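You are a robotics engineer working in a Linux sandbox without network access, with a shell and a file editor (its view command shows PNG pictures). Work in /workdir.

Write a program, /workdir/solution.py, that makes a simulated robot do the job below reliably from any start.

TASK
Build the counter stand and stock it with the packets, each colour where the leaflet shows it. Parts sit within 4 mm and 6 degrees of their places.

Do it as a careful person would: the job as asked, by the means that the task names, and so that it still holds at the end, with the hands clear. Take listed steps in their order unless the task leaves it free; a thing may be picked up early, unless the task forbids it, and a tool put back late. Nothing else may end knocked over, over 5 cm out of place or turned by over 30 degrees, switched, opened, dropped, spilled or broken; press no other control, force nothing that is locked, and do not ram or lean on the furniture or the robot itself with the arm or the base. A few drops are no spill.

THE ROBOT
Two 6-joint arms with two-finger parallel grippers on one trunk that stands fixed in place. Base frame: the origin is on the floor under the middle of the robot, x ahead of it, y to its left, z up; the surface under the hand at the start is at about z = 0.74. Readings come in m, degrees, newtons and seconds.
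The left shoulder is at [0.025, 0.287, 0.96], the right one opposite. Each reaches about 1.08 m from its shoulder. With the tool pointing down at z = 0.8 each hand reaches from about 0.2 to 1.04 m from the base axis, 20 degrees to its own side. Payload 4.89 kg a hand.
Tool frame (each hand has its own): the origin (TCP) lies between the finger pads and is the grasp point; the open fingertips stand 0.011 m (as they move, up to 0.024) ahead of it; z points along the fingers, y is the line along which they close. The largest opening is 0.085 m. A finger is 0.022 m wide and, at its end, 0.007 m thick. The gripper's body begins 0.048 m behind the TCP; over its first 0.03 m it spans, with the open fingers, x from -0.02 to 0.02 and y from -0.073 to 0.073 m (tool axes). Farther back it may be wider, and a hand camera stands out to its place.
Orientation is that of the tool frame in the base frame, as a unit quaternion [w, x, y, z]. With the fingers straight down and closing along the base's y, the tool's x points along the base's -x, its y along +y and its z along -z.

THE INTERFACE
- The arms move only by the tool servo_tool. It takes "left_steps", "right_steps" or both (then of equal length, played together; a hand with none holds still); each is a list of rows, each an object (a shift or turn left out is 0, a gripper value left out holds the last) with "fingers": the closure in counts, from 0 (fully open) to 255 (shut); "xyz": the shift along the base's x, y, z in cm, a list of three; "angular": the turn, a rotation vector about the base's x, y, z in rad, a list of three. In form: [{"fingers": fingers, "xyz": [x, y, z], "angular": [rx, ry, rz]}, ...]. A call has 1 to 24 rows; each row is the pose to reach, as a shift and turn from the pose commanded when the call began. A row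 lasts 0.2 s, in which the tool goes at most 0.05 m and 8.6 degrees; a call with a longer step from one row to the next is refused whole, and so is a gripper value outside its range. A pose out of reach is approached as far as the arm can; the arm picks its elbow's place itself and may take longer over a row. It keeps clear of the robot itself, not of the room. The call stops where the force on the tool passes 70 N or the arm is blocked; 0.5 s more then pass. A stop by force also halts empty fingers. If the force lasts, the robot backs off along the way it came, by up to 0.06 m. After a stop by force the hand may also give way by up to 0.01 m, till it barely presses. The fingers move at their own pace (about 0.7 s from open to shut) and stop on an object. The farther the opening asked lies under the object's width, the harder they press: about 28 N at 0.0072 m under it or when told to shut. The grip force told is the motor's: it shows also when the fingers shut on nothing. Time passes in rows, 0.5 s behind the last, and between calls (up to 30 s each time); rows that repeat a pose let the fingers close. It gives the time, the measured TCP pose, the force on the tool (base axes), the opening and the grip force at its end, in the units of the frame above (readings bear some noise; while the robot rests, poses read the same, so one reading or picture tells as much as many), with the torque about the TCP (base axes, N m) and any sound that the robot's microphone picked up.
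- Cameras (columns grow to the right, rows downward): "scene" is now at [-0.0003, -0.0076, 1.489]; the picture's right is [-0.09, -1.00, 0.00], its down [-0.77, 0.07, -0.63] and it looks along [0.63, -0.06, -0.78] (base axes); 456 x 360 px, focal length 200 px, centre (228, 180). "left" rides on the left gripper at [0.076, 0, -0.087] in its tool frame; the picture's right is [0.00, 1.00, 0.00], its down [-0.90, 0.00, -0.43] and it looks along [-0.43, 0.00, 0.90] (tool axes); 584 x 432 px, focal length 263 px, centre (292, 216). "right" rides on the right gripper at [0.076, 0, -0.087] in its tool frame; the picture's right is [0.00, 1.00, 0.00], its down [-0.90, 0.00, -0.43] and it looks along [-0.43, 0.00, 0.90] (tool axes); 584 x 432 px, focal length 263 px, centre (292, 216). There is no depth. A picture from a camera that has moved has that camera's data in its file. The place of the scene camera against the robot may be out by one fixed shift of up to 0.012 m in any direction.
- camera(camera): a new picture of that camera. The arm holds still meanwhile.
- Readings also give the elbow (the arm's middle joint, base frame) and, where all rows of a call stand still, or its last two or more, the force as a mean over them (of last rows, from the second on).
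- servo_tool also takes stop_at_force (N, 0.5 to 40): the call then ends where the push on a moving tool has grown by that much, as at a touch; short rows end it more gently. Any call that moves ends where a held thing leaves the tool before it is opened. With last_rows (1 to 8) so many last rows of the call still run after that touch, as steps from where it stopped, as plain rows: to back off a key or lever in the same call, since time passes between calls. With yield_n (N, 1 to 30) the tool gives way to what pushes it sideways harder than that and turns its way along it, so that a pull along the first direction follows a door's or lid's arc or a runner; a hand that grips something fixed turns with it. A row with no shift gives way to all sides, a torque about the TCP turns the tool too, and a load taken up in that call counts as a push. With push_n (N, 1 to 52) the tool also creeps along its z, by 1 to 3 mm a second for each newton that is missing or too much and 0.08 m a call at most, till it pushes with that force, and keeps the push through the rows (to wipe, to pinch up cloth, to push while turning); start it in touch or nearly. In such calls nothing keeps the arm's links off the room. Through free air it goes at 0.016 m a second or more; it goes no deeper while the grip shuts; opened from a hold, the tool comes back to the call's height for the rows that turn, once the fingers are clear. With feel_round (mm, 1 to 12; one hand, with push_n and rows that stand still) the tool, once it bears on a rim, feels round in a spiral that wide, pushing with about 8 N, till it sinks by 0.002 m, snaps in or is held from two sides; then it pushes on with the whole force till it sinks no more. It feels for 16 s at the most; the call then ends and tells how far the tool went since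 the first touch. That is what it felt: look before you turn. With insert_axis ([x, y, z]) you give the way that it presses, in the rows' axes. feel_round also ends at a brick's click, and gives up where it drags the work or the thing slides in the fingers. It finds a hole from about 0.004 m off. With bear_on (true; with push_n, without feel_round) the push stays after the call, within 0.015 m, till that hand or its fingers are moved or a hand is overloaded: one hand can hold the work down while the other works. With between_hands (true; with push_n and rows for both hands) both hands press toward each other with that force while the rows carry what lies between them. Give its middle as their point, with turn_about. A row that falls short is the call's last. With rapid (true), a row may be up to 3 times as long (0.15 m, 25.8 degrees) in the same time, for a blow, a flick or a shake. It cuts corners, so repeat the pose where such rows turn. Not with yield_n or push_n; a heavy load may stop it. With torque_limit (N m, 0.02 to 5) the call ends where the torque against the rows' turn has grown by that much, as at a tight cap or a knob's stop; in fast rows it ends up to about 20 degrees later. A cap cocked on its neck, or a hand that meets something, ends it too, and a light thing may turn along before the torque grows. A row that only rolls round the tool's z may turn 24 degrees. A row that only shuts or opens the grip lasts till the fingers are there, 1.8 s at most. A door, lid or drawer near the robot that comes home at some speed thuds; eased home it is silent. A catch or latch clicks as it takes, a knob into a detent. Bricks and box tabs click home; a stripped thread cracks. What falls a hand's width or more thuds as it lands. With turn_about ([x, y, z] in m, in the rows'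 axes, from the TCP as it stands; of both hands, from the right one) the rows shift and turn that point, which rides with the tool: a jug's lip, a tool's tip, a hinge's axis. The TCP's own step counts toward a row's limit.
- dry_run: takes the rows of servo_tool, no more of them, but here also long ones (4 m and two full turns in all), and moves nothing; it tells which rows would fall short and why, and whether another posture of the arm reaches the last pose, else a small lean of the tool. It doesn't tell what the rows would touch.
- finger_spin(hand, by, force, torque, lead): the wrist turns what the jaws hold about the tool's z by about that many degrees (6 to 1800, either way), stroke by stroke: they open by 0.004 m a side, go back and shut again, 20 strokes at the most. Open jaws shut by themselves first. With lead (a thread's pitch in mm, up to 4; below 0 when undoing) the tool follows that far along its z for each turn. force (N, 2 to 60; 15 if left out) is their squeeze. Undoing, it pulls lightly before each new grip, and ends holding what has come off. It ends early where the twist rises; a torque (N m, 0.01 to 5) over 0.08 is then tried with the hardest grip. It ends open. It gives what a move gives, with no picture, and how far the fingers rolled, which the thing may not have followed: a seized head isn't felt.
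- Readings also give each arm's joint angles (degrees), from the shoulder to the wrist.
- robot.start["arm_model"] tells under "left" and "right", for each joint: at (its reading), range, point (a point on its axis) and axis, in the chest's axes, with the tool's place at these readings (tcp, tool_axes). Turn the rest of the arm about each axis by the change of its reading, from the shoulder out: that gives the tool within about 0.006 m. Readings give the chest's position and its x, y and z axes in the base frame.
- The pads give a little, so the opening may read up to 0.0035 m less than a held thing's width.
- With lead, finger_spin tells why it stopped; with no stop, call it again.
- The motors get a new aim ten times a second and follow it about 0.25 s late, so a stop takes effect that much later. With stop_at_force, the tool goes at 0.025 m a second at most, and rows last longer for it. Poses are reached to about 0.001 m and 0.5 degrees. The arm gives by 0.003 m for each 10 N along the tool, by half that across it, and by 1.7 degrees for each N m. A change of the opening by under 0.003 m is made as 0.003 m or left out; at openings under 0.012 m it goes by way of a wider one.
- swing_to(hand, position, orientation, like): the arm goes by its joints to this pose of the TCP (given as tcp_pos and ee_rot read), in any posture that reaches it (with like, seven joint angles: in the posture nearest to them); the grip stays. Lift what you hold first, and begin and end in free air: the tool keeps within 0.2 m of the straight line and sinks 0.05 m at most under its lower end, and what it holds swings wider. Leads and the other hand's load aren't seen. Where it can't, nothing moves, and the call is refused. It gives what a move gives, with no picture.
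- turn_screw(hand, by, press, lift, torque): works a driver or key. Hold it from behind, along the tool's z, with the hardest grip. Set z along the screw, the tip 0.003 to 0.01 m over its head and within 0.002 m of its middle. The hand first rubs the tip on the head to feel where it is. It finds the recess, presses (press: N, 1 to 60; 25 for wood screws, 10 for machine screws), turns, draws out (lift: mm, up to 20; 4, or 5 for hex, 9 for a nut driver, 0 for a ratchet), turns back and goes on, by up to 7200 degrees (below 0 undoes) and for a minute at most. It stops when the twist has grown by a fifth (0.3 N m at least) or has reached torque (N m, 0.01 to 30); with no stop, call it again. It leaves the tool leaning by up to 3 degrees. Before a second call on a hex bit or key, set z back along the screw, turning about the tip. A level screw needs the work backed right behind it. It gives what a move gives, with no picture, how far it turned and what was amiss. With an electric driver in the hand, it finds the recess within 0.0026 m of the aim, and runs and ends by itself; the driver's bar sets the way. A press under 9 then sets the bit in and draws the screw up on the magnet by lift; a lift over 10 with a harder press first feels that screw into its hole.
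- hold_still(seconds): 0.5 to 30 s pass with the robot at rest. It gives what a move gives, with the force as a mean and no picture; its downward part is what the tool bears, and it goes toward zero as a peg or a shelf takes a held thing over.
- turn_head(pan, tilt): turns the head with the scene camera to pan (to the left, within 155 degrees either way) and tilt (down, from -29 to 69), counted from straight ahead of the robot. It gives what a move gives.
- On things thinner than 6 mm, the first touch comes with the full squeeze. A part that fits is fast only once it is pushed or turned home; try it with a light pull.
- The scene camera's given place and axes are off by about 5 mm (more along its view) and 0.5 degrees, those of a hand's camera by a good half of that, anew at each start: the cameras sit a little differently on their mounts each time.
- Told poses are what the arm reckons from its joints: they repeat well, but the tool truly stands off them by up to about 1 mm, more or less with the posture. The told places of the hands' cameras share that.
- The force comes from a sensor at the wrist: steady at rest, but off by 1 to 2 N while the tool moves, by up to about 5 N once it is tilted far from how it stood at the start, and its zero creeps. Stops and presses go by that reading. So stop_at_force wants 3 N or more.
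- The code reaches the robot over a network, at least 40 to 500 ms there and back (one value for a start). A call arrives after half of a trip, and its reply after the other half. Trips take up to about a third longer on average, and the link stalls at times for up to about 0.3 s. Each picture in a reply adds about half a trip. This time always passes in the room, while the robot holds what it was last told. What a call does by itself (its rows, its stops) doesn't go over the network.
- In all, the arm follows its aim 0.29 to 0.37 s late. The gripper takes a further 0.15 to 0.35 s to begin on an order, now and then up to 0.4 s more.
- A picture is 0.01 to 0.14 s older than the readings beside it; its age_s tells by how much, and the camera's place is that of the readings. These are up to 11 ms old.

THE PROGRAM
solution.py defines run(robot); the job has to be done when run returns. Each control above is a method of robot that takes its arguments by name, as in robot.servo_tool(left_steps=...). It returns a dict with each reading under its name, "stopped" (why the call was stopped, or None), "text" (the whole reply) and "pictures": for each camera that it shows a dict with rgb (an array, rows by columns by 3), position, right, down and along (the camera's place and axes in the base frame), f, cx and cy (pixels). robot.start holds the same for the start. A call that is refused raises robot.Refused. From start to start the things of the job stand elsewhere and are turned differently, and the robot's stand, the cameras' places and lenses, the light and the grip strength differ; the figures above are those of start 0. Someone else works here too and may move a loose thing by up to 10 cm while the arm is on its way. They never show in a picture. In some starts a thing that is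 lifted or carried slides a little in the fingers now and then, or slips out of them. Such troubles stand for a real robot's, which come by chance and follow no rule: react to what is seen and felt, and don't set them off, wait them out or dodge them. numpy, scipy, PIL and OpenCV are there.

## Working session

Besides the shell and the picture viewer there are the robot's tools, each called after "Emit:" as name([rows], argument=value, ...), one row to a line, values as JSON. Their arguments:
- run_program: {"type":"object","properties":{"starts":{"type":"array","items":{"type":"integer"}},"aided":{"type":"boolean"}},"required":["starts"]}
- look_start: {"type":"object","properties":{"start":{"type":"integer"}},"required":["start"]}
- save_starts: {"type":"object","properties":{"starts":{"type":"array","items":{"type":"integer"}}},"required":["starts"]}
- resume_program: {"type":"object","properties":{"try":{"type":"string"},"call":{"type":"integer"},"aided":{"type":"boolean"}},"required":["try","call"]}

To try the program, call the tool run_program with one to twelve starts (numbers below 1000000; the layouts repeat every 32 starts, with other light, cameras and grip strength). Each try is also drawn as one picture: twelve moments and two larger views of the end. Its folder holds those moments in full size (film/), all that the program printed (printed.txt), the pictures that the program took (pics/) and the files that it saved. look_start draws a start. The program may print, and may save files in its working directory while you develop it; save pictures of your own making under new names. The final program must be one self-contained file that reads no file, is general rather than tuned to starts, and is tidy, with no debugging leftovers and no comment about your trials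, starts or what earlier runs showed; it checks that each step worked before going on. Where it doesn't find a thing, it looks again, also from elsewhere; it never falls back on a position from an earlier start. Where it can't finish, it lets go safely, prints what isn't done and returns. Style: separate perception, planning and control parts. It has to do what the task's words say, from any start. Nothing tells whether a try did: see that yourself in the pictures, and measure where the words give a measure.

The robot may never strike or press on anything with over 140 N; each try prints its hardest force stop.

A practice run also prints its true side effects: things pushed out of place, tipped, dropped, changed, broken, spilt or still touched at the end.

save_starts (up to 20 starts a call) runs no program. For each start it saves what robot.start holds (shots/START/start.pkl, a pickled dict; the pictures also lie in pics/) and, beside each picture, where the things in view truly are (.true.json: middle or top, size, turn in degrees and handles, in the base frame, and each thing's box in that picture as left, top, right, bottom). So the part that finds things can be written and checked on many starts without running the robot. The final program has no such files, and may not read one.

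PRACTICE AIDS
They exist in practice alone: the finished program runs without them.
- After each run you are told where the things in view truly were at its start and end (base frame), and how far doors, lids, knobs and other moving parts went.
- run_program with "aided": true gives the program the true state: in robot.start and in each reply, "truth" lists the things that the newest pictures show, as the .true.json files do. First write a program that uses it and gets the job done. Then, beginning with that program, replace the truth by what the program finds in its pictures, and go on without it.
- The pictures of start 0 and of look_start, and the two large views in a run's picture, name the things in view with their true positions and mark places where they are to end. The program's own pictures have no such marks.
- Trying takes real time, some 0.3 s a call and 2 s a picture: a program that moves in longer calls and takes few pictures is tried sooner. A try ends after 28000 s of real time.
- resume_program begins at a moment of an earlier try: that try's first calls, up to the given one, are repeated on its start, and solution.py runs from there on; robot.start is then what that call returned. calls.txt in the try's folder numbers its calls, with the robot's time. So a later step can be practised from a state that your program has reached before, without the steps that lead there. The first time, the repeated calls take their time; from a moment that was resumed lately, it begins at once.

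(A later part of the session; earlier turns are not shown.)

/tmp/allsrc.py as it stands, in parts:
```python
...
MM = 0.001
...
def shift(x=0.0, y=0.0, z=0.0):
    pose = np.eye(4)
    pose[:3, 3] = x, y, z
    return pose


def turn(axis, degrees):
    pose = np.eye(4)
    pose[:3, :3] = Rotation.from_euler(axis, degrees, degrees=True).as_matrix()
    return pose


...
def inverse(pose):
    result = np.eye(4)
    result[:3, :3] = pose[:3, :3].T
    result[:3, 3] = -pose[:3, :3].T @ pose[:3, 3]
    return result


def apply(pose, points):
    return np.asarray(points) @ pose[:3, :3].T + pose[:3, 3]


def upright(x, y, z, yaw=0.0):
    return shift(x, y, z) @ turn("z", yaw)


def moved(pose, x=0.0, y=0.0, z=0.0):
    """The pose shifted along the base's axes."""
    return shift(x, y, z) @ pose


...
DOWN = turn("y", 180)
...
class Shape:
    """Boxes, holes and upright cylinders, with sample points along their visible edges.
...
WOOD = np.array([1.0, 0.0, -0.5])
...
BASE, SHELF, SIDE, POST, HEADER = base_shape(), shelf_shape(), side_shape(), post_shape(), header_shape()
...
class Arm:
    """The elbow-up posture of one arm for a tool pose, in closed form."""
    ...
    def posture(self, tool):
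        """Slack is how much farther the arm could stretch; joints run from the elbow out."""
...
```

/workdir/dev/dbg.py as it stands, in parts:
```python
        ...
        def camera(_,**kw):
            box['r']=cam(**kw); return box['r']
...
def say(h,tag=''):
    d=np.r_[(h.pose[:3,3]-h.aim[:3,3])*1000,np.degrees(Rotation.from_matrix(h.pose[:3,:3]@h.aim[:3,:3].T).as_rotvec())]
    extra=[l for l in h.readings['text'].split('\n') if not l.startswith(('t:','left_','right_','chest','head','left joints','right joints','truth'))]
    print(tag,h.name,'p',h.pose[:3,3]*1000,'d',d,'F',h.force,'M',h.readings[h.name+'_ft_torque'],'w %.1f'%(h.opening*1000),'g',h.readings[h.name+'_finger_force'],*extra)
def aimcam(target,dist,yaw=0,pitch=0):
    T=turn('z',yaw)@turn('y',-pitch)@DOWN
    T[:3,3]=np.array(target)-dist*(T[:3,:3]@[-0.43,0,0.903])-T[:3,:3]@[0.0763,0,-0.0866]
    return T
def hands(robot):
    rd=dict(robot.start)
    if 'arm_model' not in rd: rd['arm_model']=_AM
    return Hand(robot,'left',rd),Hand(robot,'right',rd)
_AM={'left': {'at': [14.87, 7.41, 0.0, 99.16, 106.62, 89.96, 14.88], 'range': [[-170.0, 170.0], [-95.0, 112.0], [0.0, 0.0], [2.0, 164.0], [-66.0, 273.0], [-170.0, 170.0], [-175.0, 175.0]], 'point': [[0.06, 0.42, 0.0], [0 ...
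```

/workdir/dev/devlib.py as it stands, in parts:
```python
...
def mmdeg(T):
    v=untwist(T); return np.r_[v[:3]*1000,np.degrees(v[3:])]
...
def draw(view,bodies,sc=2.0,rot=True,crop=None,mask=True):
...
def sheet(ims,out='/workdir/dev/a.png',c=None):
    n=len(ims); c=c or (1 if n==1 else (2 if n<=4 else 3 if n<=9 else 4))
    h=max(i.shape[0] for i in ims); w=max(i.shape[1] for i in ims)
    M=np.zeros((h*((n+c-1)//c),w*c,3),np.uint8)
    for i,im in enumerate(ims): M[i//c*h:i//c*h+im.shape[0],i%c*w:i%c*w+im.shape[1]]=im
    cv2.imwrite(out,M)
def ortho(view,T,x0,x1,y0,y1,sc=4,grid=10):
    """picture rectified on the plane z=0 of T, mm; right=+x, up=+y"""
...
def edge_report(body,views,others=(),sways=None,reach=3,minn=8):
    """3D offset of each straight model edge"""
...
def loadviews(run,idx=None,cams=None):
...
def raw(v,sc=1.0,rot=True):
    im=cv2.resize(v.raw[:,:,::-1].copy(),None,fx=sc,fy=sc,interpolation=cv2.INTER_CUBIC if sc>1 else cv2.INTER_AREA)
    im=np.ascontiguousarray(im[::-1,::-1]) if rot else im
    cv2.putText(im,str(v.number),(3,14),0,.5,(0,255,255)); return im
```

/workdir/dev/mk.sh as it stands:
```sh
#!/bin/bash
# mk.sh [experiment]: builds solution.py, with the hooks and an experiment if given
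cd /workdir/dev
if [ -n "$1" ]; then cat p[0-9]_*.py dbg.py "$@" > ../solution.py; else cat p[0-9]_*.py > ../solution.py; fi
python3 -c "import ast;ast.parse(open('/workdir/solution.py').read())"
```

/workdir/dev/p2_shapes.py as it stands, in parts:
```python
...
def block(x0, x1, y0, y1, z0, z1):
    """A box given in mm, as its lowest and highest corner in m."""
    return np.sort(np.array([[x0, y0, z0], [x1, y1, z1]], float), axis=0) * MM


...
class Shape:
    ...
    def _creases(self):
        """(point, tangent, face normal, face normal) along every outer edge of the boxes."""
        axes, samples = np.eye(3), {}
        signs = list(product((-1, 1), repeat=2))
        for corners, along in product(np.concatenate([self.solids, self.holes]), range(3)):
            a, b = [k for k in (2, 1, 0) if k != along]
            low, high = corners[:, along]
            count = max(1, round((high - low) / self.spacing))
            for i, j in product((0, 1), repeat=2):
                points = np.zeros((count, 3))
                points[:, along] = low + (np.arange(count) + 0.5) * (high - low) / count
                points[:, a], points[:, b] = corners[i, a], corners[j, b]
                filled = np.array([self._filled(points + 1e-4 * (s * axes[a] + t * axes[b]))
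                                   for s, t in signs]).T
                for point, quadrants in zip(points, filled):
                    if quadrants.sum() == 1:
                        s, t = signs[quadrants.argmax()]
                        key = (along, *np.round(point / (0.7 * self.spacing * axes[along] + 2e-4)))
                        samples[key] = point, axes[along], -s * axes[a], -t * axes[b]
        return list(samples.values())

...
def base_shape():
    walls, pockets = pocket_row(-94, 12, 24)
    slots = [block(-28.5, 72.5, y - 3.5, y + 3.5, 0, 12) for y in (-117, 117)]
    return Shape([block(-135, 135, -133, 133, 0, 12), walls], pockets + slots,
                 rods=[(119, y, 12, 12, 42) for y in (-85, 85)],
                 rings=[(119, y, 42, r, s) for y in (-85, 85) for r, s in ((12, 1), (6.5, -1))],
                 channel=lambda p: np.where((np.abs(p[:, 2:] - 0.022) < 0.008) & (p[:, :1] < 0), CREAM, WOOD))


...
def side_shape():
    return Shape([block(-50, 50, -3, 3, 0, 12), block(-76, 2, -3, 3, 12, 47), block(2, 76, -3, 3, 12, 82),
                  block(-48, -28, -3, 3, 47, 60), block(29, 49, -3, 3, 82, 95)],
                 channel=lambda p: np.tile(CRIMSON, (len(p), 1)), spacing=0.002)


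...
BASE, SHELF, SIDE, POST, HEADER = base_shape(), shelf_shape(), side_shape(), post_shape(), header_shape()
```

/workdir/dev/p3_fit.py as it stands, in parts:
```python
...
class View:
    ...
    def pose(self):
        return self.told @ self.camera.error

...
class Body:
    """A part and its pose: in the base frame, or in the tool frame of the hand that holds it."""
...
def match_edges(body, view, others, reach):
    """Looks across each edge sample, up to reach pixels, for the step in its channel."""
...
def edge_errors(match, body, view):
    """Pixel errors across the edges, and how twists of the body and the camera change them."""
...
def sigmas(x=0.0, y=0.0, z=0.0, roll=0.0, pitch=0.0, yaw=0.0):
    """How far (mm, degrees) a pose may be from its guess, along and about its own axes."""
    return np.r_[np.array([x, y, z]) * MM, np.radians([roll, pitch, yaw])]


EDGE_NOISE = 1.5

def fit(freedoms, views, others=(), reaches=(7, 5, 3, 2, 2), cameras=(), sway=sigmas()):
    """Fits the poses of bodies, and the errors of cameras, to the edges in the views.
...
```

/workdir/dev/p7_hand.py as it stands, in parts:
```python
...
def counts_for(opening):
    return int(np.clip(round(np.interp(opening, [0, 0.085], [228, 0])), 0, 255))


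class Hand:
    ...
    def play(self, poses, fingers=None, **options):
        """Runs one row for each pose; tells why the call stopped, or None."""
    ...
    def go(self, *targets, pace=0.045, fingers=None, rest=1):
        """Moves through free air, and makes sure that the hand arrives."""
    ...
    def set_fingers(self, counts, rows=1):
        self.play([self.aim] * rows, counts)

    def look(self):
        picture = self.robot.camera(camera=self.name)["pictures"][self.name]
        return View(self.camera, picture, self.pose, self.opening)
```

View /workdir/dev/a.png

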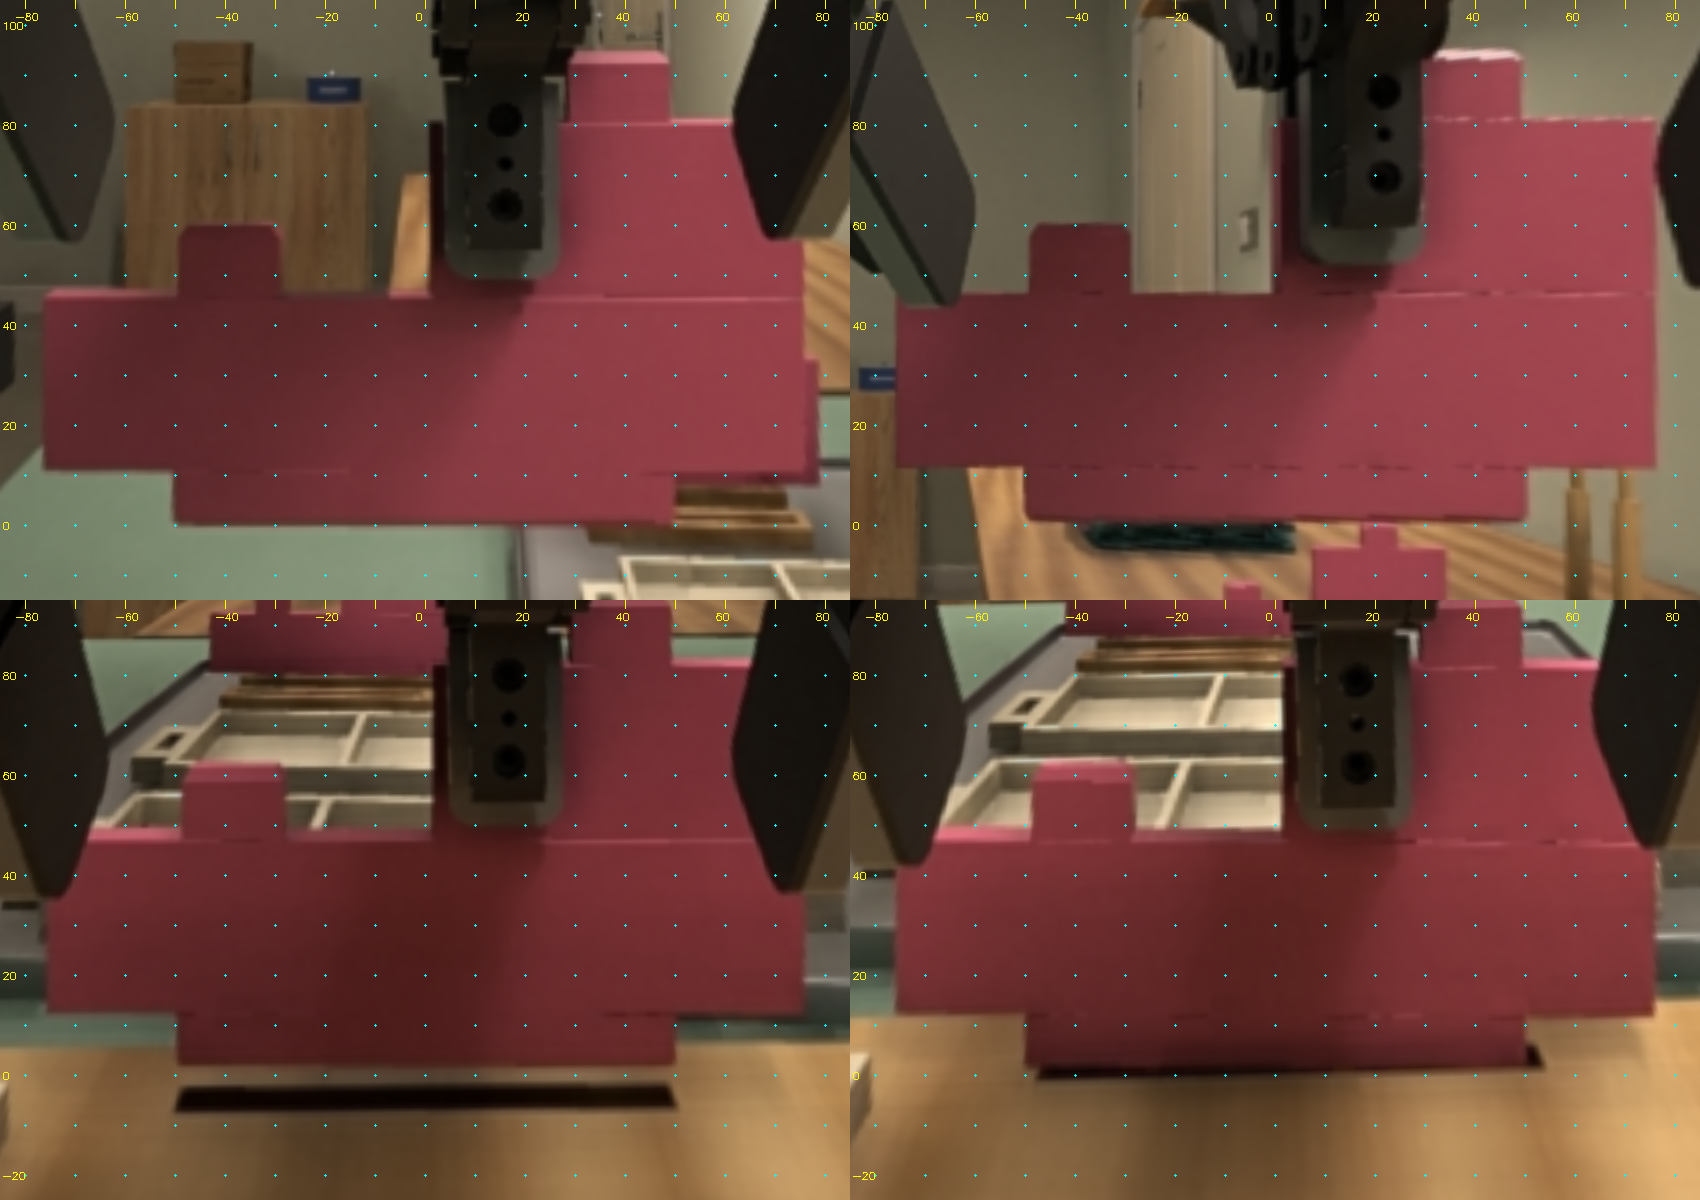

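```bash
cd /workdir/dev; python3 - <<'E'
s=open('p2_shapes.py').read()
s=s.replace("block(-28.5, 72.5, y - 3.5, y + 3.5, 0, 12)","block(-27.6, 73.6, y - 3.6, y + 3.6, 0, 12)")
s=s.replace("""block(-50, 50, -3, 3, 0, 12), block(-76, 2, -3, 3, 12, 47), block(2, 76, -3, 3, 12, 82),
                  block(-48, -28, -3, 3, 47, 60), block(29, 49, -3, 3, 82, 95)""","""block(-50, 50, -3, 3, 0, 11), block(-76, 2, -3, 3, 11, 46), block(2, 76, -3, 3, 11, 81),
                  block(-49, -29, -3, 3, 46, 60), block(29, 49, -3, 3, 81, 95)""")
s=s.replace("count = max(1, round((high - low) / self.spacing))","count = round(2.5 * np.sqrt((high - low) / MM))")
s=s.replace("""            points[:, along] = low + (np.arange(count) + 0.5) * (high - low) / count""","""            points[:, along] = low + (high - low) * (np.arange(count) + 2) / (count + 3)""")
s=s.replace("key = (along, *np.round(point / (0.7 * self.spacing * axes[along] + 2e-4)))","key = (along, *np.round(point / 2e-4))")
open('p2_shapes.py','w').write(s)
s=open('p3_fit.py').read().replace("EDGE_NOISE = 1.5","EDGE_NOISE = 1.0"); open('p3_fit.py','w').write(s)
s=open('p7_hand.py').read().replace("np.interp(opening, [0, 0.085], [228, 0])","255 * (1 - opening / 0.085)"); open('p7_hand.py','w').write(s)
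E
cat > t3.py <<'E'
from devlib import *
V,C=loadviews(6)
b=Body(BASE,upright(0.655,-0.115,0.74))
C['left'].error=np.eye(4)
sw=fit({b:sigmas(3,3,0,0,0,1)},[V[i] for i in (7,8,9,10)],cameras=[C['left']],reaches=(8,6,5,4,3,3,2),sway=sigmas(.3,.3,.3,.05,.05,.05))
print(mmdeg(b.pose),mmdeg(C['left'].error))
G=shift(0.016,0,0.078)@DOWN
for i in (17,18,21,24):
    h=Body(SIDE,inverse(G),'left')
    fit({b:sigmas(2,2,.5,0,0,.5),h:sigmas(2,.5,2,.5,1,.5)},[V[i]])
    print(i,mmdeg(b.pose),round(b.matched,2),mmdeg(G@h.pose),round(h.matched,2),h.spread*1000,'\n   side in base',mmdeg(inverse(b.pose)@V[i].tool@h.pose))
sheet([draw(V[i],[b,h],1.6) for i in (18,21)])
E
python3 t3.py
cat > e2.py <<'E'
def calib(H,b,target,poses):
    V=[]
    for yaw,pitch,d in poses:
        H.go(aimcam(target,d,yaw,pitch)); V.append(H.look())
    fit({b:sigmas(3,3,0,0,0,1)},V,cameras=[H.camera],reaches=(8,6,5,4,3,3,2),sway=sigmas(.3,.3,.3,.05,.05,.05))
    print('calib',mmdeg(b.pose),mmdeg(H.camera.error),b.matched)
def run(robot):
    L,R=hands(robot)
    L.go(shift(0.5,0.35,1.02)@DOWN)
    br=Body(BASE,upright(0.655,-0.115,0.74)); bl=Body(BASE,upright(0.655,-0.115,0.74))
    calib(R,br,[0.655,-0.115,0.76],[(0,-25,0.24),(45,20,0.26),(110,-10,0.26),(-60,-10,0.26)])
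    R.go(aimcam([0.775,-0.2,0.78],0.15,0,-25)); R.look()
    R.go(aimcam([0.775,-0.2,0.78],0.15,0,10)); R.look()
    R.go(aimcam([0.775,-0.03,0.78],0.15,90,10)); R.look()
    R.go(aimcam([0.70,0.0,0.752],0.17,90,-25)); R.look()
    R.go(shift(0.5,-0.35,1.02)@DOWN)
    calib(L,bl,[0.655,-0.115,0.76],[(0,-25,0.24),(-45,20,0.26),(-110,-10,0.26),(60,-10,0.26)])
    for t,d,yaw,pitch in [([.67,.11,.755],.2,0,-25),([.56,.11,.755],.15,0,-25),([.56,.11,.755],.15,0,25),([.67,.11,.755],.2,-90,10),([.57,.11,.755],.15,90,10)]:
        L.go(aimcam(t,d,yaw,pitch)); L.look()
    L.go(shift(0.65,0.15,0.98)@DOWN)
    for t,d,yaw,pitch in [([.76,.297,.86],.15,90,25),([.76,.317,.84],.19,0,15),([.76,.317,.84],.2,0,-25),([.645,.297,.835],.14,90,25)]:
        L.go(aimcam(t,d,yaw,pitch)); L.look()
    # header
    T=shift(0.805,-0.415,0.804)@turn('z',90)@DOWN
    R.go(moved(T,z=0.08),fingers=counts_for(0.035)); R.look()
    R.go(T,pace=0.02); R.set_fingers(255); say(R,'header'); R.go(moved(T,z=0.03),pace=0.01); R.go(moved(T,z=0.15,x=-0.1)); say(R); R.look()
    L.go(shift(0.5,0.3,1.05)@DOWN)
    S=shift(0.55,-0.1,0.98)@turn('y',0)@turn('z',0)@turn('x',60)@DOWN
    R.go(S); say(R)
    c=apply(S,[0,0,0.06])
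    L.go(aimcam(c,0.22,-90,70)); L.look()
    L.go(aimcam(apply(S,[0.085,0,0.06]),0.15,-90,70)); L.look()
    L.go(shift(0.5,0.3,1.05)@DOWN)
    R.go(moved(T,z=0.15,x=-0.1),moved(T,z=0.15),moved(T,z=0.02)); print(R.play([moved(T,z=0.02-0.003*i) for i in range(1,9)],stop_at_force=4)); say(R)
    R.set_fingers(counts_for(0.035)); R.go(moved(T,z=0.15),shift(0.5,-0.35,1.02)@DOWN)
    # post
    T=shift(0.76,0.297,0.855)@turn('z',90)@DOWN
    L.go(moved(T,z=0.08),fingers=counts_for(0.04)); L.look()
    L.go(T,pace=0.02); L.set_fingers(255); say(L,'post'); L.go(moved(T,z=0.04),pace=0.01); L.go(moved(T,z=0.15)); say(L); L.look()
    S=shift(0.55,0.0,0.98)@DOWN
    L.go(S); L.look()
    R.go(aimcam([0.55,0,0.92],0.19,60,60)); R.look()
    R.go(shift(0.5,-0.35,1.02)@DOWN)
    L.go(shift(0.775,-0.03,0.99)@turn('z',-90)@DOWN,shift(0.775,-0.03,0.90)@turn('z',-90)@DOWN); L.look()
E
./mk.sh e2.py
```

```text
[ 654.75 -115.82  740.     -0.     -0.     -0.22] [-0.44  0.73 -1.57 -0.05  0.15  0.27]
17 [ 655.38 -116.23  739.64   -0.     -0.      0.28] 0.62 [ 1.36  0.04  1.55  0.16  0.05 -0.11] 0.84 [ 0.54  0.31  0.31  5.45 13.44  3.62] 
   side in base [-25.72 414.43 134.47   0.29  -0.16  -3.76]
18 [ 654.14 -115.74  739.85   -0.     -0.     -0.24] 0.85 [ 1.59  0.2   1.31 -0.11  0.    0.12] 0.39 [ 0.63  0.36  0.32  6.57 15.83  4.86] 
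   side in base [-169.17  115.34  163.26    0.08    0.03    0.13]
21 [ 654.94 -115.36  739.27   -0.      0.      0.01] 0.86 [ 1.17  0.01 -1.75  0.06  0.07 -0.14] 0.86 [0.4  0.31 0.4  5.32 8.41 3.38] 
   side in base [ 23.43 116.52  19.08   0.27   0.08  -0.39]
24 [ 655.17 -115.19  738.94   -0.      0.     -0.02] 0.84 [ 0.53 -0.02 -0.63  0.05  0.76 -0.22] 0.86 [0.45 0.3  0.69 5.42 9.23 3.4 ] 
   side in base [ 20.5  117.22  11.69   0.2    0.99  -0.31]
```

Emit:
run_program(starts=[14], aided=true)

```text
start 14: the program crashed; ended at 44 s after 20 calls; force stops 0; side effects: none; picture: runs/007_start14/film.png
truly, at the start (base frame, m): stand base middle [0.655, -0.115, 0.761], turned -90.0 degrees; stepped side middle [0.61, 0.337, 0.791], turned -90.0 degrees; pocket shelf middle [0.67, 0.213, 0.751], turned 0.0 degrees; sign post middle [0.76, 0.337, 0.81], turned -90.0 degrees; stepped side middle [0.61, 0.297, 0.791], turned -90.0 degrees; pocket shelf middle [0.67, 0.11, 0.751], turned 0.0 degrees; sign post middle [0.76, 0.297, 0.81], turned -90.0 degrees; header sign middle [0.805, -0.415, 0.774], turned -90.0 degrees; shop packet middle [0.462, -0.422, 0.749], turned 116.0 degrees; shop packet middle [0.729, -0.329, 0.753], turned -90.0 degrees; shop packet middle [0.565, -0.414, 0.753], turned -85.0 degrees; shop packet middle [0.647, -0.499, 0.753], turned -95.0 degrees; shop packet middle [0.565, -0.329, 0.753], turned -90.0 degrees; shop packet middle [0.647, -0.414, 0.753], turned -85.0 degrees; shop packet middle [0.729, -0.499, 0.753], turned -95.0 degrees; shop packet middle [0.647, -0.329, 0.753], turned -90.0 degrees
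truly, at the end (base frame, m): stand base middle [0.655, -0.115, 0.761], turned -90.0 degrees; stepped side middle [0.61, 0.337, 0.791], turned -90.0 degrees; pocket shelf middle [0.67, 0.213, 0.751], turned 0.0 degrees; sign post middle [0.76, 0.337, 0.81], turned -90.0 degrees; stepped side middle [0.61, 0.297, 0.791], turned -90.0 degrees; pocket shelf middle [0.67, 0.11, 0.751], turned 0.0 degrees; sign post middle [0.76, 0.297, 0.81], turned -90.0 degrees; header sign middle [0.805, -0.415, 0.774], turned -90.0 degrees; shop packet middle [0.462, -0.422, 0.749], turned 116.0 degrees; shop packet middle [0.729, -0.329, 0.753], turned -90.0 degrees; shop packet middle [0.565, -0.414, 0.753], turned -85.0 degrees; shop packet middle [0.647, -0.499, 0.753], turned -95.0 degrees; shop packet middle [0.565, -0.329, 0.753], turned -90.0 degrees; shop packet middle [0.647, -0.414, 0.753], turned -85.0 degrees; shop packet middle [0.729, -0.499, 0.753], turned -95.0 degrees; shop packet middle [0.647, -0.329, 0.753], turned -90.0 degrees
   [view 0 right]
   [view 1 right]
   [view 2 right]
   [view 3 right]
calib [ 655.1  -114.58  740.      0.     -0.      0.22] [-2.05  0.65  4.21 -0.1  -0.08 -0.43] 0.9339752407152683
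   [view 4 right]
   [view 5 right]
   [view 6 right]
   [view 7 right]
Traceback (most recent call last):
  File "solution.py", line 651, in run
    calib(L,bl,[0.655,-0.115,0.76],[(0,-25,0.24),(-45,20,0.26),(-110,-10,0.26),(60,-10,0.26)])
    ~~~~~^^^^^^^^^^^^^^^^^^^^^^^^^^^^^^^^^^^^^^^^^^^^^^^^^^^^^^^^^^^^^^^^^^^^^^^^^^^^^^^^^^^^^
  File "solution.py", line 638, in calib
    H.go(aimcam(target,d,yaw,pitch)); V.append(H.look())
    ~~~~^^^^^^^^^^^^^^^^^^^^^^^^^^^^
  File "solution.py", line 592, in go
    raise Setback(f"the {self.name} hand fell short by {distance / MM:.0f} mm")
<run_path>.Setback: the left hand fell short by 4 mm
```

```bash
cd /workdir/dev; cat > t3.py <<'E'
from devlib import *
exec(open('dbg.py').read())
A=Arm(_AM['left'],[0,0,.96]); print(vars(A))
print(A.posture(aimcam([0.655,-0.115,0.76],.24,0,-25)))
print(A.posture(aimcam([0.655,-0.09,0.76],.24,0,-25)))
print(A.posture(shift(0.5386,0.154,1.0277)@DOWN))
E
python3 t3.py; sed -i 's/calib(L,bl,\[0.655,-0.115,0.76\]/calib(L,bl,[0.655,-0.085,0.76]/' e2.py; ./mk.sh e2.py
```

```text
{'shoulder': array([0.06, 0.42, 0.96]), 'offset': np.float64(-0.1341126), 'upper': np.float64(0.42504099198150297), 'fore': np.float64(0.39197938392827103), 'wrist': np.float64(0.10007757999999999), 'hand': np.float64(0.24210083)}
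Posture(slack=np.float64(-0.005356584679695686), roll=np.float64(-25.518806235515118), bend=np.float64(-11.358887585766578), joints=array([[ 0.43,  0.23,  1.06],
       [ 0.77,  0.05,  1.15],
       [ 0.71, -0.07,  1.15],
       [ 0.79, -0.12,  1.11]]))
Posture(slack=np.float64(0.008726913411106096), roll=np.float64(-24.163830264800666), bend=np.float64(-10.806717289750713), joints=array([[ 0.41,  0.24,  1.12],
       [ 0.76,  0.07,  1.15],
       [ 0.71, -0.05,  1.15],
       [ 0.79, -0.09,  1.11]]))
Posture(slack=np.float64(0.28639567842782254), roll=np.float64(-14.887014823760763), bend=np.float64(1.8026892585273977e-15), joints=array([[0.11, 0.41, 1.38],
       [0.48, 0.31, 1.27],
       [0.44, 0.18, 1.27],
       [0.54, 0.15, 1.27]]))
```

Emit:
run_program(starts=[14], aided=true)

```text
start 14: the program ran to its end; ended at 186 s after 81 calls; force stops 0; side effects: stand post is still touched; picture: runs/008_start14/film.png
truly, at the start (base frame, m): stand base middle [0.655, -0.115, 0.761], turned -90.0 degrees; stepped side middle [0.61, 0.337, 0.791], turned -90.0 degrees; pocket shelf middle [0.67, 0.213, 0.751], turned 0.0 degrees; sign post middle [0.76, 0.337, 0.81], turned -90.0 degrees; stepped side middle [0.61, 0.297, 0.791], turned -90.0 degrees; pocket shelf middle [0.67, 0.11, 0.751], turned 0.0 degrees; sign post middle [0.76, 0.297, 0.81], turned -90.0 degrees; header sign middle [0.805, -0.415, 0.774], turned -90.0 degrees; shop packet middle [0.462, -0.422, 0.749], turned 116.0 degrees; shop packet middle [0.729, -0.329, 0.753], turned -90.0 degrees; shop packet middle [0.565, -0.414, 0.753], turned -85.0 degrees; shop packet middle [0.647, -0.499, 0.753], turned -95.0 degrees; shop packet middle [0.565, -0.329,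 0.753], turned -90.0 degrees; shop packet middle [0.647, -0.414, 0.753], turned -85.0 degrees; shop packet middle [0.729, -0.499, 0.753], turned -95.0 degrees; shop packet middle [0.647, -0.329, 0.753], turned -90.0 degrees
truly, at the end (base frame, m): stand base middle [0.655, -0.115, 0.761], turned -90.0 degrees; pocket shelf middle [0.67, 0.213, 0.751], turned 0.0 degrees; pocket shelf middle [0.67, 0.11, 0.751], turned 0.0 degrees; sign post middle [0.775, -0.031, 0.856], turned 90.0 degrees; header sign middle [0.805, -0.415, 0.774], turned -90.0 degrees; shop packet middle [0.462, -0.422, 0.749], turned 116.0 degrees; shop packet middle [0.729, -0.329, 0.753], turned -90.0 degrees; shop packet middle [0.565, -0.414, 0.753], turned -85.0 degrees; shop packet middle [0.647, -0.499, 0.753], turned -95.0 degrees; shop packet middle [0.565, -0.329, 0.753], turned -90.0 degrees; shop packet middle [0.647, -0.414, 0.753], turned -85.0 degrees; shop packet middle [0.729, -0.499, 0.753], turned -95.0 degrees; shop packet middle [0.647, -0.329, 0.753], turned -90.0 degrees; shop packet middle [0.729, -0.414, 0.753], turned -85.0 degrees; napkin middle [0.908, -0.076, 0.761], its own corners [[1.015, -0.115, 0.741], [0.966, -0.012, 0.741], [0.942, -0.007, 0.741], [0.783, -0.168, 0.756]], 26% lying open; stand parts tray middle [0.67, 0.215, 0.753], turned -90.0 degrees
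   [view 0 right]
   [view 1 right]
   [view 2 right]
   [view 3 right]
calib [ 655.28 -114.58  740.     -0.     -0.      0.23] [-2.14  0.69  4.3  -0.12 -0.09 -0.44] 0.935782967032967
   [view 4 right]
   [view 5 right]
   [view 6 right]
   [view 7 right]
   [view 8 left]
   [view 9 left]
   [view 10 left]
   [view 11 left]
calib [ 655.48 -114.74  740.     -0.     -0.      0.2 ] [ 0.09 -0.03 -1.57 -0.13 -0.12 -0.24] 0.9354838709677419
   [view 12 left]
   [view 13 left]
   [view 14 left]
   [view 15 left]
   [view 16 left]
   [view 17 left]
   [view 18 left]
   [view 19 left]
   [view 20 left]
   [view 21 right]
header right p [ 804.8 -414.7  803.5] d [-0.2   0.3  -0.5  -0.08 -0.08  0.16] F [-0.3 -0.4  0.9] M [0.09, -0.04, 0.03] w 14.0 g 23.0
 right p [ 704.5 -415.1  953.8] d [-0.5  -0.1  -0.2  -0.08 -0.08  0.16] F [ 0.2  0.  -0.6] M [0.0, 0.03, -0.01] w 14.0 g 22.4
   [view 22 right]
 right p [550.  -99.9 979.8] d [ 0.    0.1  -0.2  -0.1   0.04  0.16] F [-0.2 -0.7  0. ] M [-0.01, -0.05, 0.02] w 14.0 g 22.3
   [view 23 left]
   [view 24 left]
stopped in row 8 (right hand): the force on the tool changed by as much as was asked; the commanded pose now lies on the row's line, as far along as the tool got
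 right p [ 805.2 -415.4  803.8] d [0. 0. 0. 0. 0. 0.] F [-0.2  0.2  0.7] M [-0.08, -0.02, 0.02] w 14.0 g 22.6 stopped in row 8 (right hand): the force on the tool changed by as much as was asked; the commanded pose now lies on the row's line, as far along as the tool got
   [view 25 left]
post left p [760.1 296.4 854.4] d [ 0.1  -0.6  -0.6  -0.    0.32 -0.16] F [0.6 0.  0.4] M [0.02, 0.07, 0.0] w 12.0 g 22.7
 left p [ 760.1  296.4 1004.5] d [ 0.1  -0.6  -0.5  -0.    0.32 -0.08] F [-0.4  0.1 -0.1] M [-0.02, -0.09, -0.04] w 12.0 g 23.4
   [view 26 left]
   [view 27 left]
   [view 28 right]
   [view 29 left]
```

```bash
cd /workdir/dev; cat > t3.py <<'E'
from devlib import *
V,C=loadviews(8)
sheet([raw(V[i]) for i in (14,17,20,21,22,23,24,28,29)])
E
python3 t3.py
```

```text
(no output)
```

View /workdir/dev/a.png

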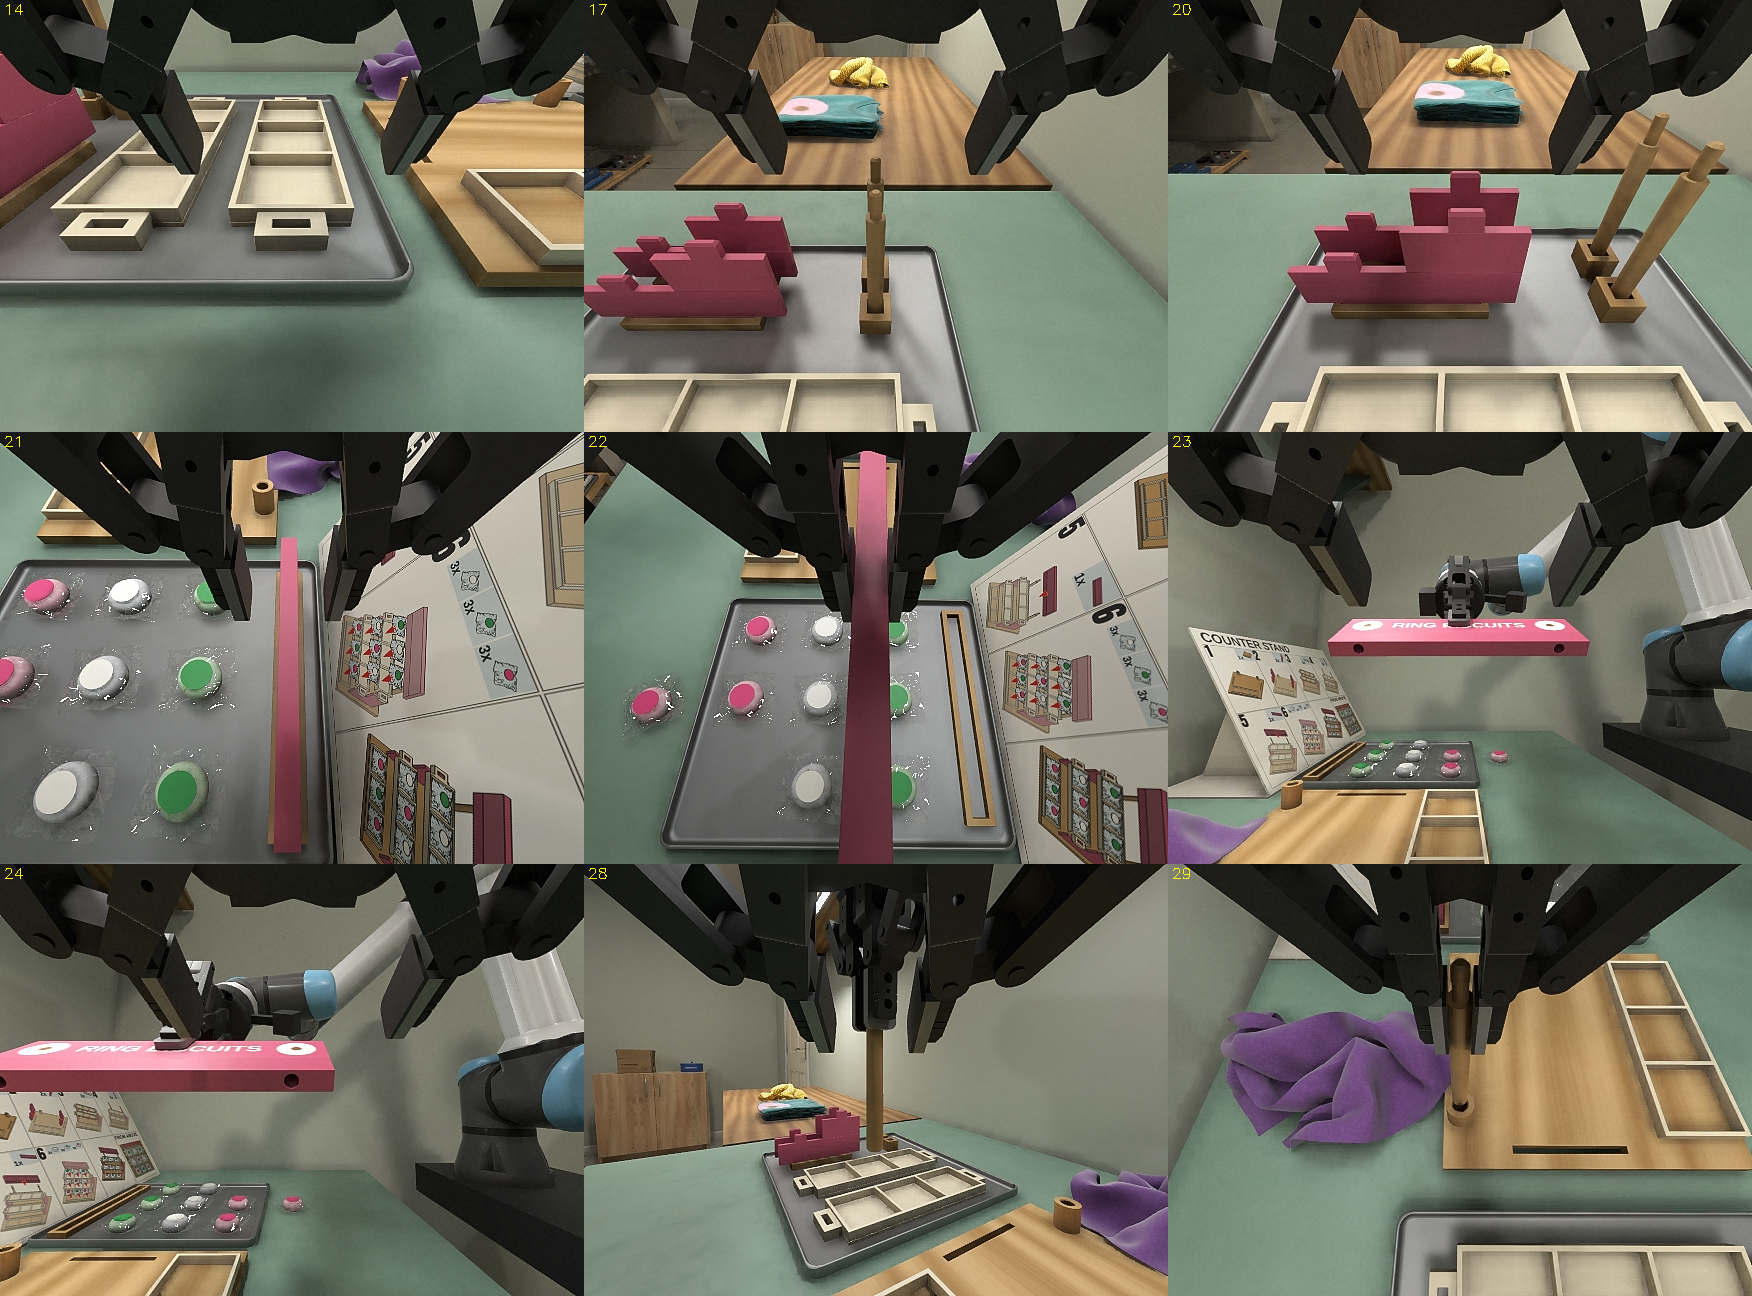

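```bash
cd /workdir/dev; cat > t3.py <<'E'
from devlib import *
V,C=loadviews(8)
SW=sigmas(.3,.3,.3,.05,.05,.05)
b=Body(BASE,upright(0.655,-0.115,0.74))
vs=[V[i] for i in range(8)]
sw=fit({b:sigmas(3,3,0,0,0,1)},vs,cameras=[C['right']],sway=SW); print(mmdeg(b.pose),mmdeg(C['right'].error))
import io,contextlib
o=io.StringIO()
with contextlib.redirect_stdout(o): edge_report(b,vs,sways=sw,minn=5)
print('\n'.join(l for l in o.getvalue().split('\n') if any(k in l[:9] for k in('27.6','73.6','113.4','120.6'))))
# sockets: fit ring centres
for y in (-85,85):
  for r,s in ((12,1),(6.5,-1)):
    best=[]
    for rr in np.arange(r-1,r+1.1,.25):
        sh=Shape(rings=[(0,0,0,rr,s)],channel=lambda p: np.tile(WOOD,(len(p),1)))
        k=Body(sh,b.pose@shift(.119,y*MM,.042)); fit({k:sigmas(2,2,2)},vs,reaches=(3,2,2),sway=SW)
        e=np.concatenate([edge_errors(m,k,v)[0][m.weights>.5] for v in vs if (m:=match_edges(k,v,[k],2)) is not None])
        best.append((np.mean(np.minimum(np.abs(e),1)),rr,mmdeg(inverse(b.pose)@k.pose)[:3]))
    print('socket',min(best,key=lambda t:t[0]))
s=Body(SHELF,upright(.67,.11,.744,90)); vs=[V[i] for i in range(12,17)]
sw=fit({s:sigmas(3,3,1,0,0,1)},vs,sway=SW); print(mmdeg(s.pose),s.matched); edge_report(s,vs,sways=sw,minn=10)
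sd=Body(SIDE,upright(.61,.297,.744)); fit({sd:sigmas(2,2,1,1,1,1)},[V[17],V[20]],sway=SW); print(mmdeg(sd.pose))
p=Body(POST,upright(.76,.297,.744)); fit({p:sigmas(2,2,1,1,1,0)},[V[17],V[18],V[19],V[20]],sway=SW); print(mmdeg(p.pose),p.matched)
p2=Body(POST,V[27].tool@inverse(shift(0,0,.111)@DOWN)); fit({p2:sigmas(2,2,0,1,1,0)},[V[28]],sway=SW); print(mmdeg(p2.pose),p2.matched)
H=shift(0.55,-0.1,0.98)@turn('x',60)@DOWN@inverse(shift(0,0,.06)@turn('z',90)@DOWN)
h=Body(HEADER,H); fit({h:sigmas(2,2,2,1,1,1)},[V[23],V[24]],sway=SW); print(mmdeg(inverse(H)@h.pose),h.matched)
ims=[ortho(V[20],sd.pose@shift(y=-.003)@turn('x',90),15,65,70,105,12,5),ortho(V[17],p.pose@turn('x',90),-25,25,105,140,12,5),ortho(V[28],p2.pose@turn('z',-30)@turn('x',90),-25,25,-10,25,12,5),
 ortho(V[24],h.pose@turn('z',90),-115,-65,-17,18,12,5),ortho(V[24],h.pose@turn('z',90),65,115,-17,18,12,5),ortho(V[13],s.pose@shift(z=.010),-25,25,100,135,12,5),
 ortho(V[14],s.pose@shift(y=.127)@turn('z',180)@turn('x',90),-45,5,-10,25,12,5),ortho(V[4],b.pose@shift(.119,-.085,.042),-25,25,-17,18,12,5),ortho(V[17],p.pose@shift(y=-.012)@turn('x',90),-25,25,-5,30,12,5)]
sheet(ims)
E
python3 t3.py
```

```text
[ 655.32 -114.74  740.     -0.     -0.      0.13] [-1.84  0.44  4.36 -0.14 -0.13 -0.34]
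x= -27.6 ->  -27.65 (0.06)  z=  12.0 ->   12.99 (0.17) n=70
x=  73.6 ->   73.35 (0.07)  z=  12.0 ->   13.03 (0.17) n=63
y=-120.6 -> -120.49 (0.05)  z=  12.0 ->   12.55 (0.17) n=130
y=-113.4 -> -113.36 (0.05)  z=  12.0 ->   12.66 (0.17) n=128
y= 113.4 ->  113.31 (0.05)  z=  12.0 ->   12.72 (0.12) n=140
y= 120.6 ->  120.45 (0.06)  z=  12.0 ->   12.51 (0.12) n=141
socket (np.float64(0.3042265166186532), np.float64(12.0), array([119.59, -84.93,  41.13]))
socket (np.float64(0.323352971022778), np.float64(6.25), array([119.46, -84.96,  40.35]))
socket (np.float64(0.1835342143646656), np.float64(12.0), array([119.64,  84.93,  41.2 ]))
socket (np.float64(0.2835598888765177), np.float64(6.25), array([119.4 ,  84.95,  40.49]))
[670.29 110.43 743.01   0.     0.    90.25] 0.7971283001389532
x= -37.0 ->  -36.12 (0.33)  z=   0.0 ->    0.33 (0.85) n=27
x= -37.0 ->  -36.83 (0.03)  z=  15.0 ->   14.97 (0.07) n=142
x= -33.0 ->  -33.12 (0.03)  z=  15.0 ->   14.94 (0.06) n=234
x= -20.0 ->  -19.86 (0.05)  z=  10.0 ->   11.89 (0.11) n=69
x= -10.5 ->  -10.73 (0.06)  z=  10.0 ->   11.84 (0.13) n=43
x=  10.5 ->   10.77 (0.06)  z=  10.0 ->   11.74 (0.13) n=43
x=  20.0 ->   19.91 (0.05)  z=  10.0 ->   11.92 (0.12) n=69
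x=  33.0 ->   33.12 (0.03)  z=  15.0 ->   14.98 (0.05) n=253
x=  37.0 ->   36.01 (0.38)  z=   0.0 ->    0.44 (0.83) n=37
x=  37.0 ->   36.92 (0.03)  z=  15.0 ->   14.91 (0.07) n=154
y=-127.0 -> -126.36 (0.20)  z=  10.0 ->   12.40 (0.19) n=32
y=-120.5 -> -121.52 (0.54)  z=  10.0 ->   10.74 (0.74) n=11
y=-113.5 -> -113.98 (0.44)  z=  10.0 ->   10.47 (0.70) n=22
y=-107.0 -> -106.28 (0.16)  z=  15.0 ->   15.75 (0.23) n=58
y=-103.0 -> -103.36 (0.11)  z=  15.0 ->   14.24 (0.15) n=60
y= -37.0 ->  -36.51 (0.07)  z=  15.0 ->   15.32 (0.09) n=75
y= -33.0 ->  -33.05 (0.07)  z=  15.0 ->   14.88 (0.09) n=80
y=  33.0 ->   33.18 (0.05)  z=  15.0 ->   14.91 (0.09) n=94
y=  37.0 ->   36.79 (0.04)  z=  15.0 ->   14.69 (0.08) n=98
y= 103.0 ->  103.13 (0.04)  z=  15.0 ->   14.57 (0.12) n=85
y= 107.0 ->  106.65 (0.04)  z=  15.0 ->   14.97 (0.06) n=104
y= 113.5 ->  113.12 (0.05)  z=  10.0 ->   11.65 (0.09) n=55
y= 120.5 ->  120.85 (0.05)  z=  10.0 ->   12.10 (0.09) n=55
y= 127.0 ->  126.86 (0.05)  z=  10.0 ->   11.79 (0.09) n=74
[609.86 298.14 742.18  -0.19  -0.11   0.39]
[760.24 296.98 742.86  -0.08  -0.4   -0.  ] 0.5300353356890459
[548.18   0.39 868.8    0.09   0.14   0.05] 0.17647058823529413
[ 0.73  0.06  1.34 -0.35  0.23  0.07] 1.0
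```

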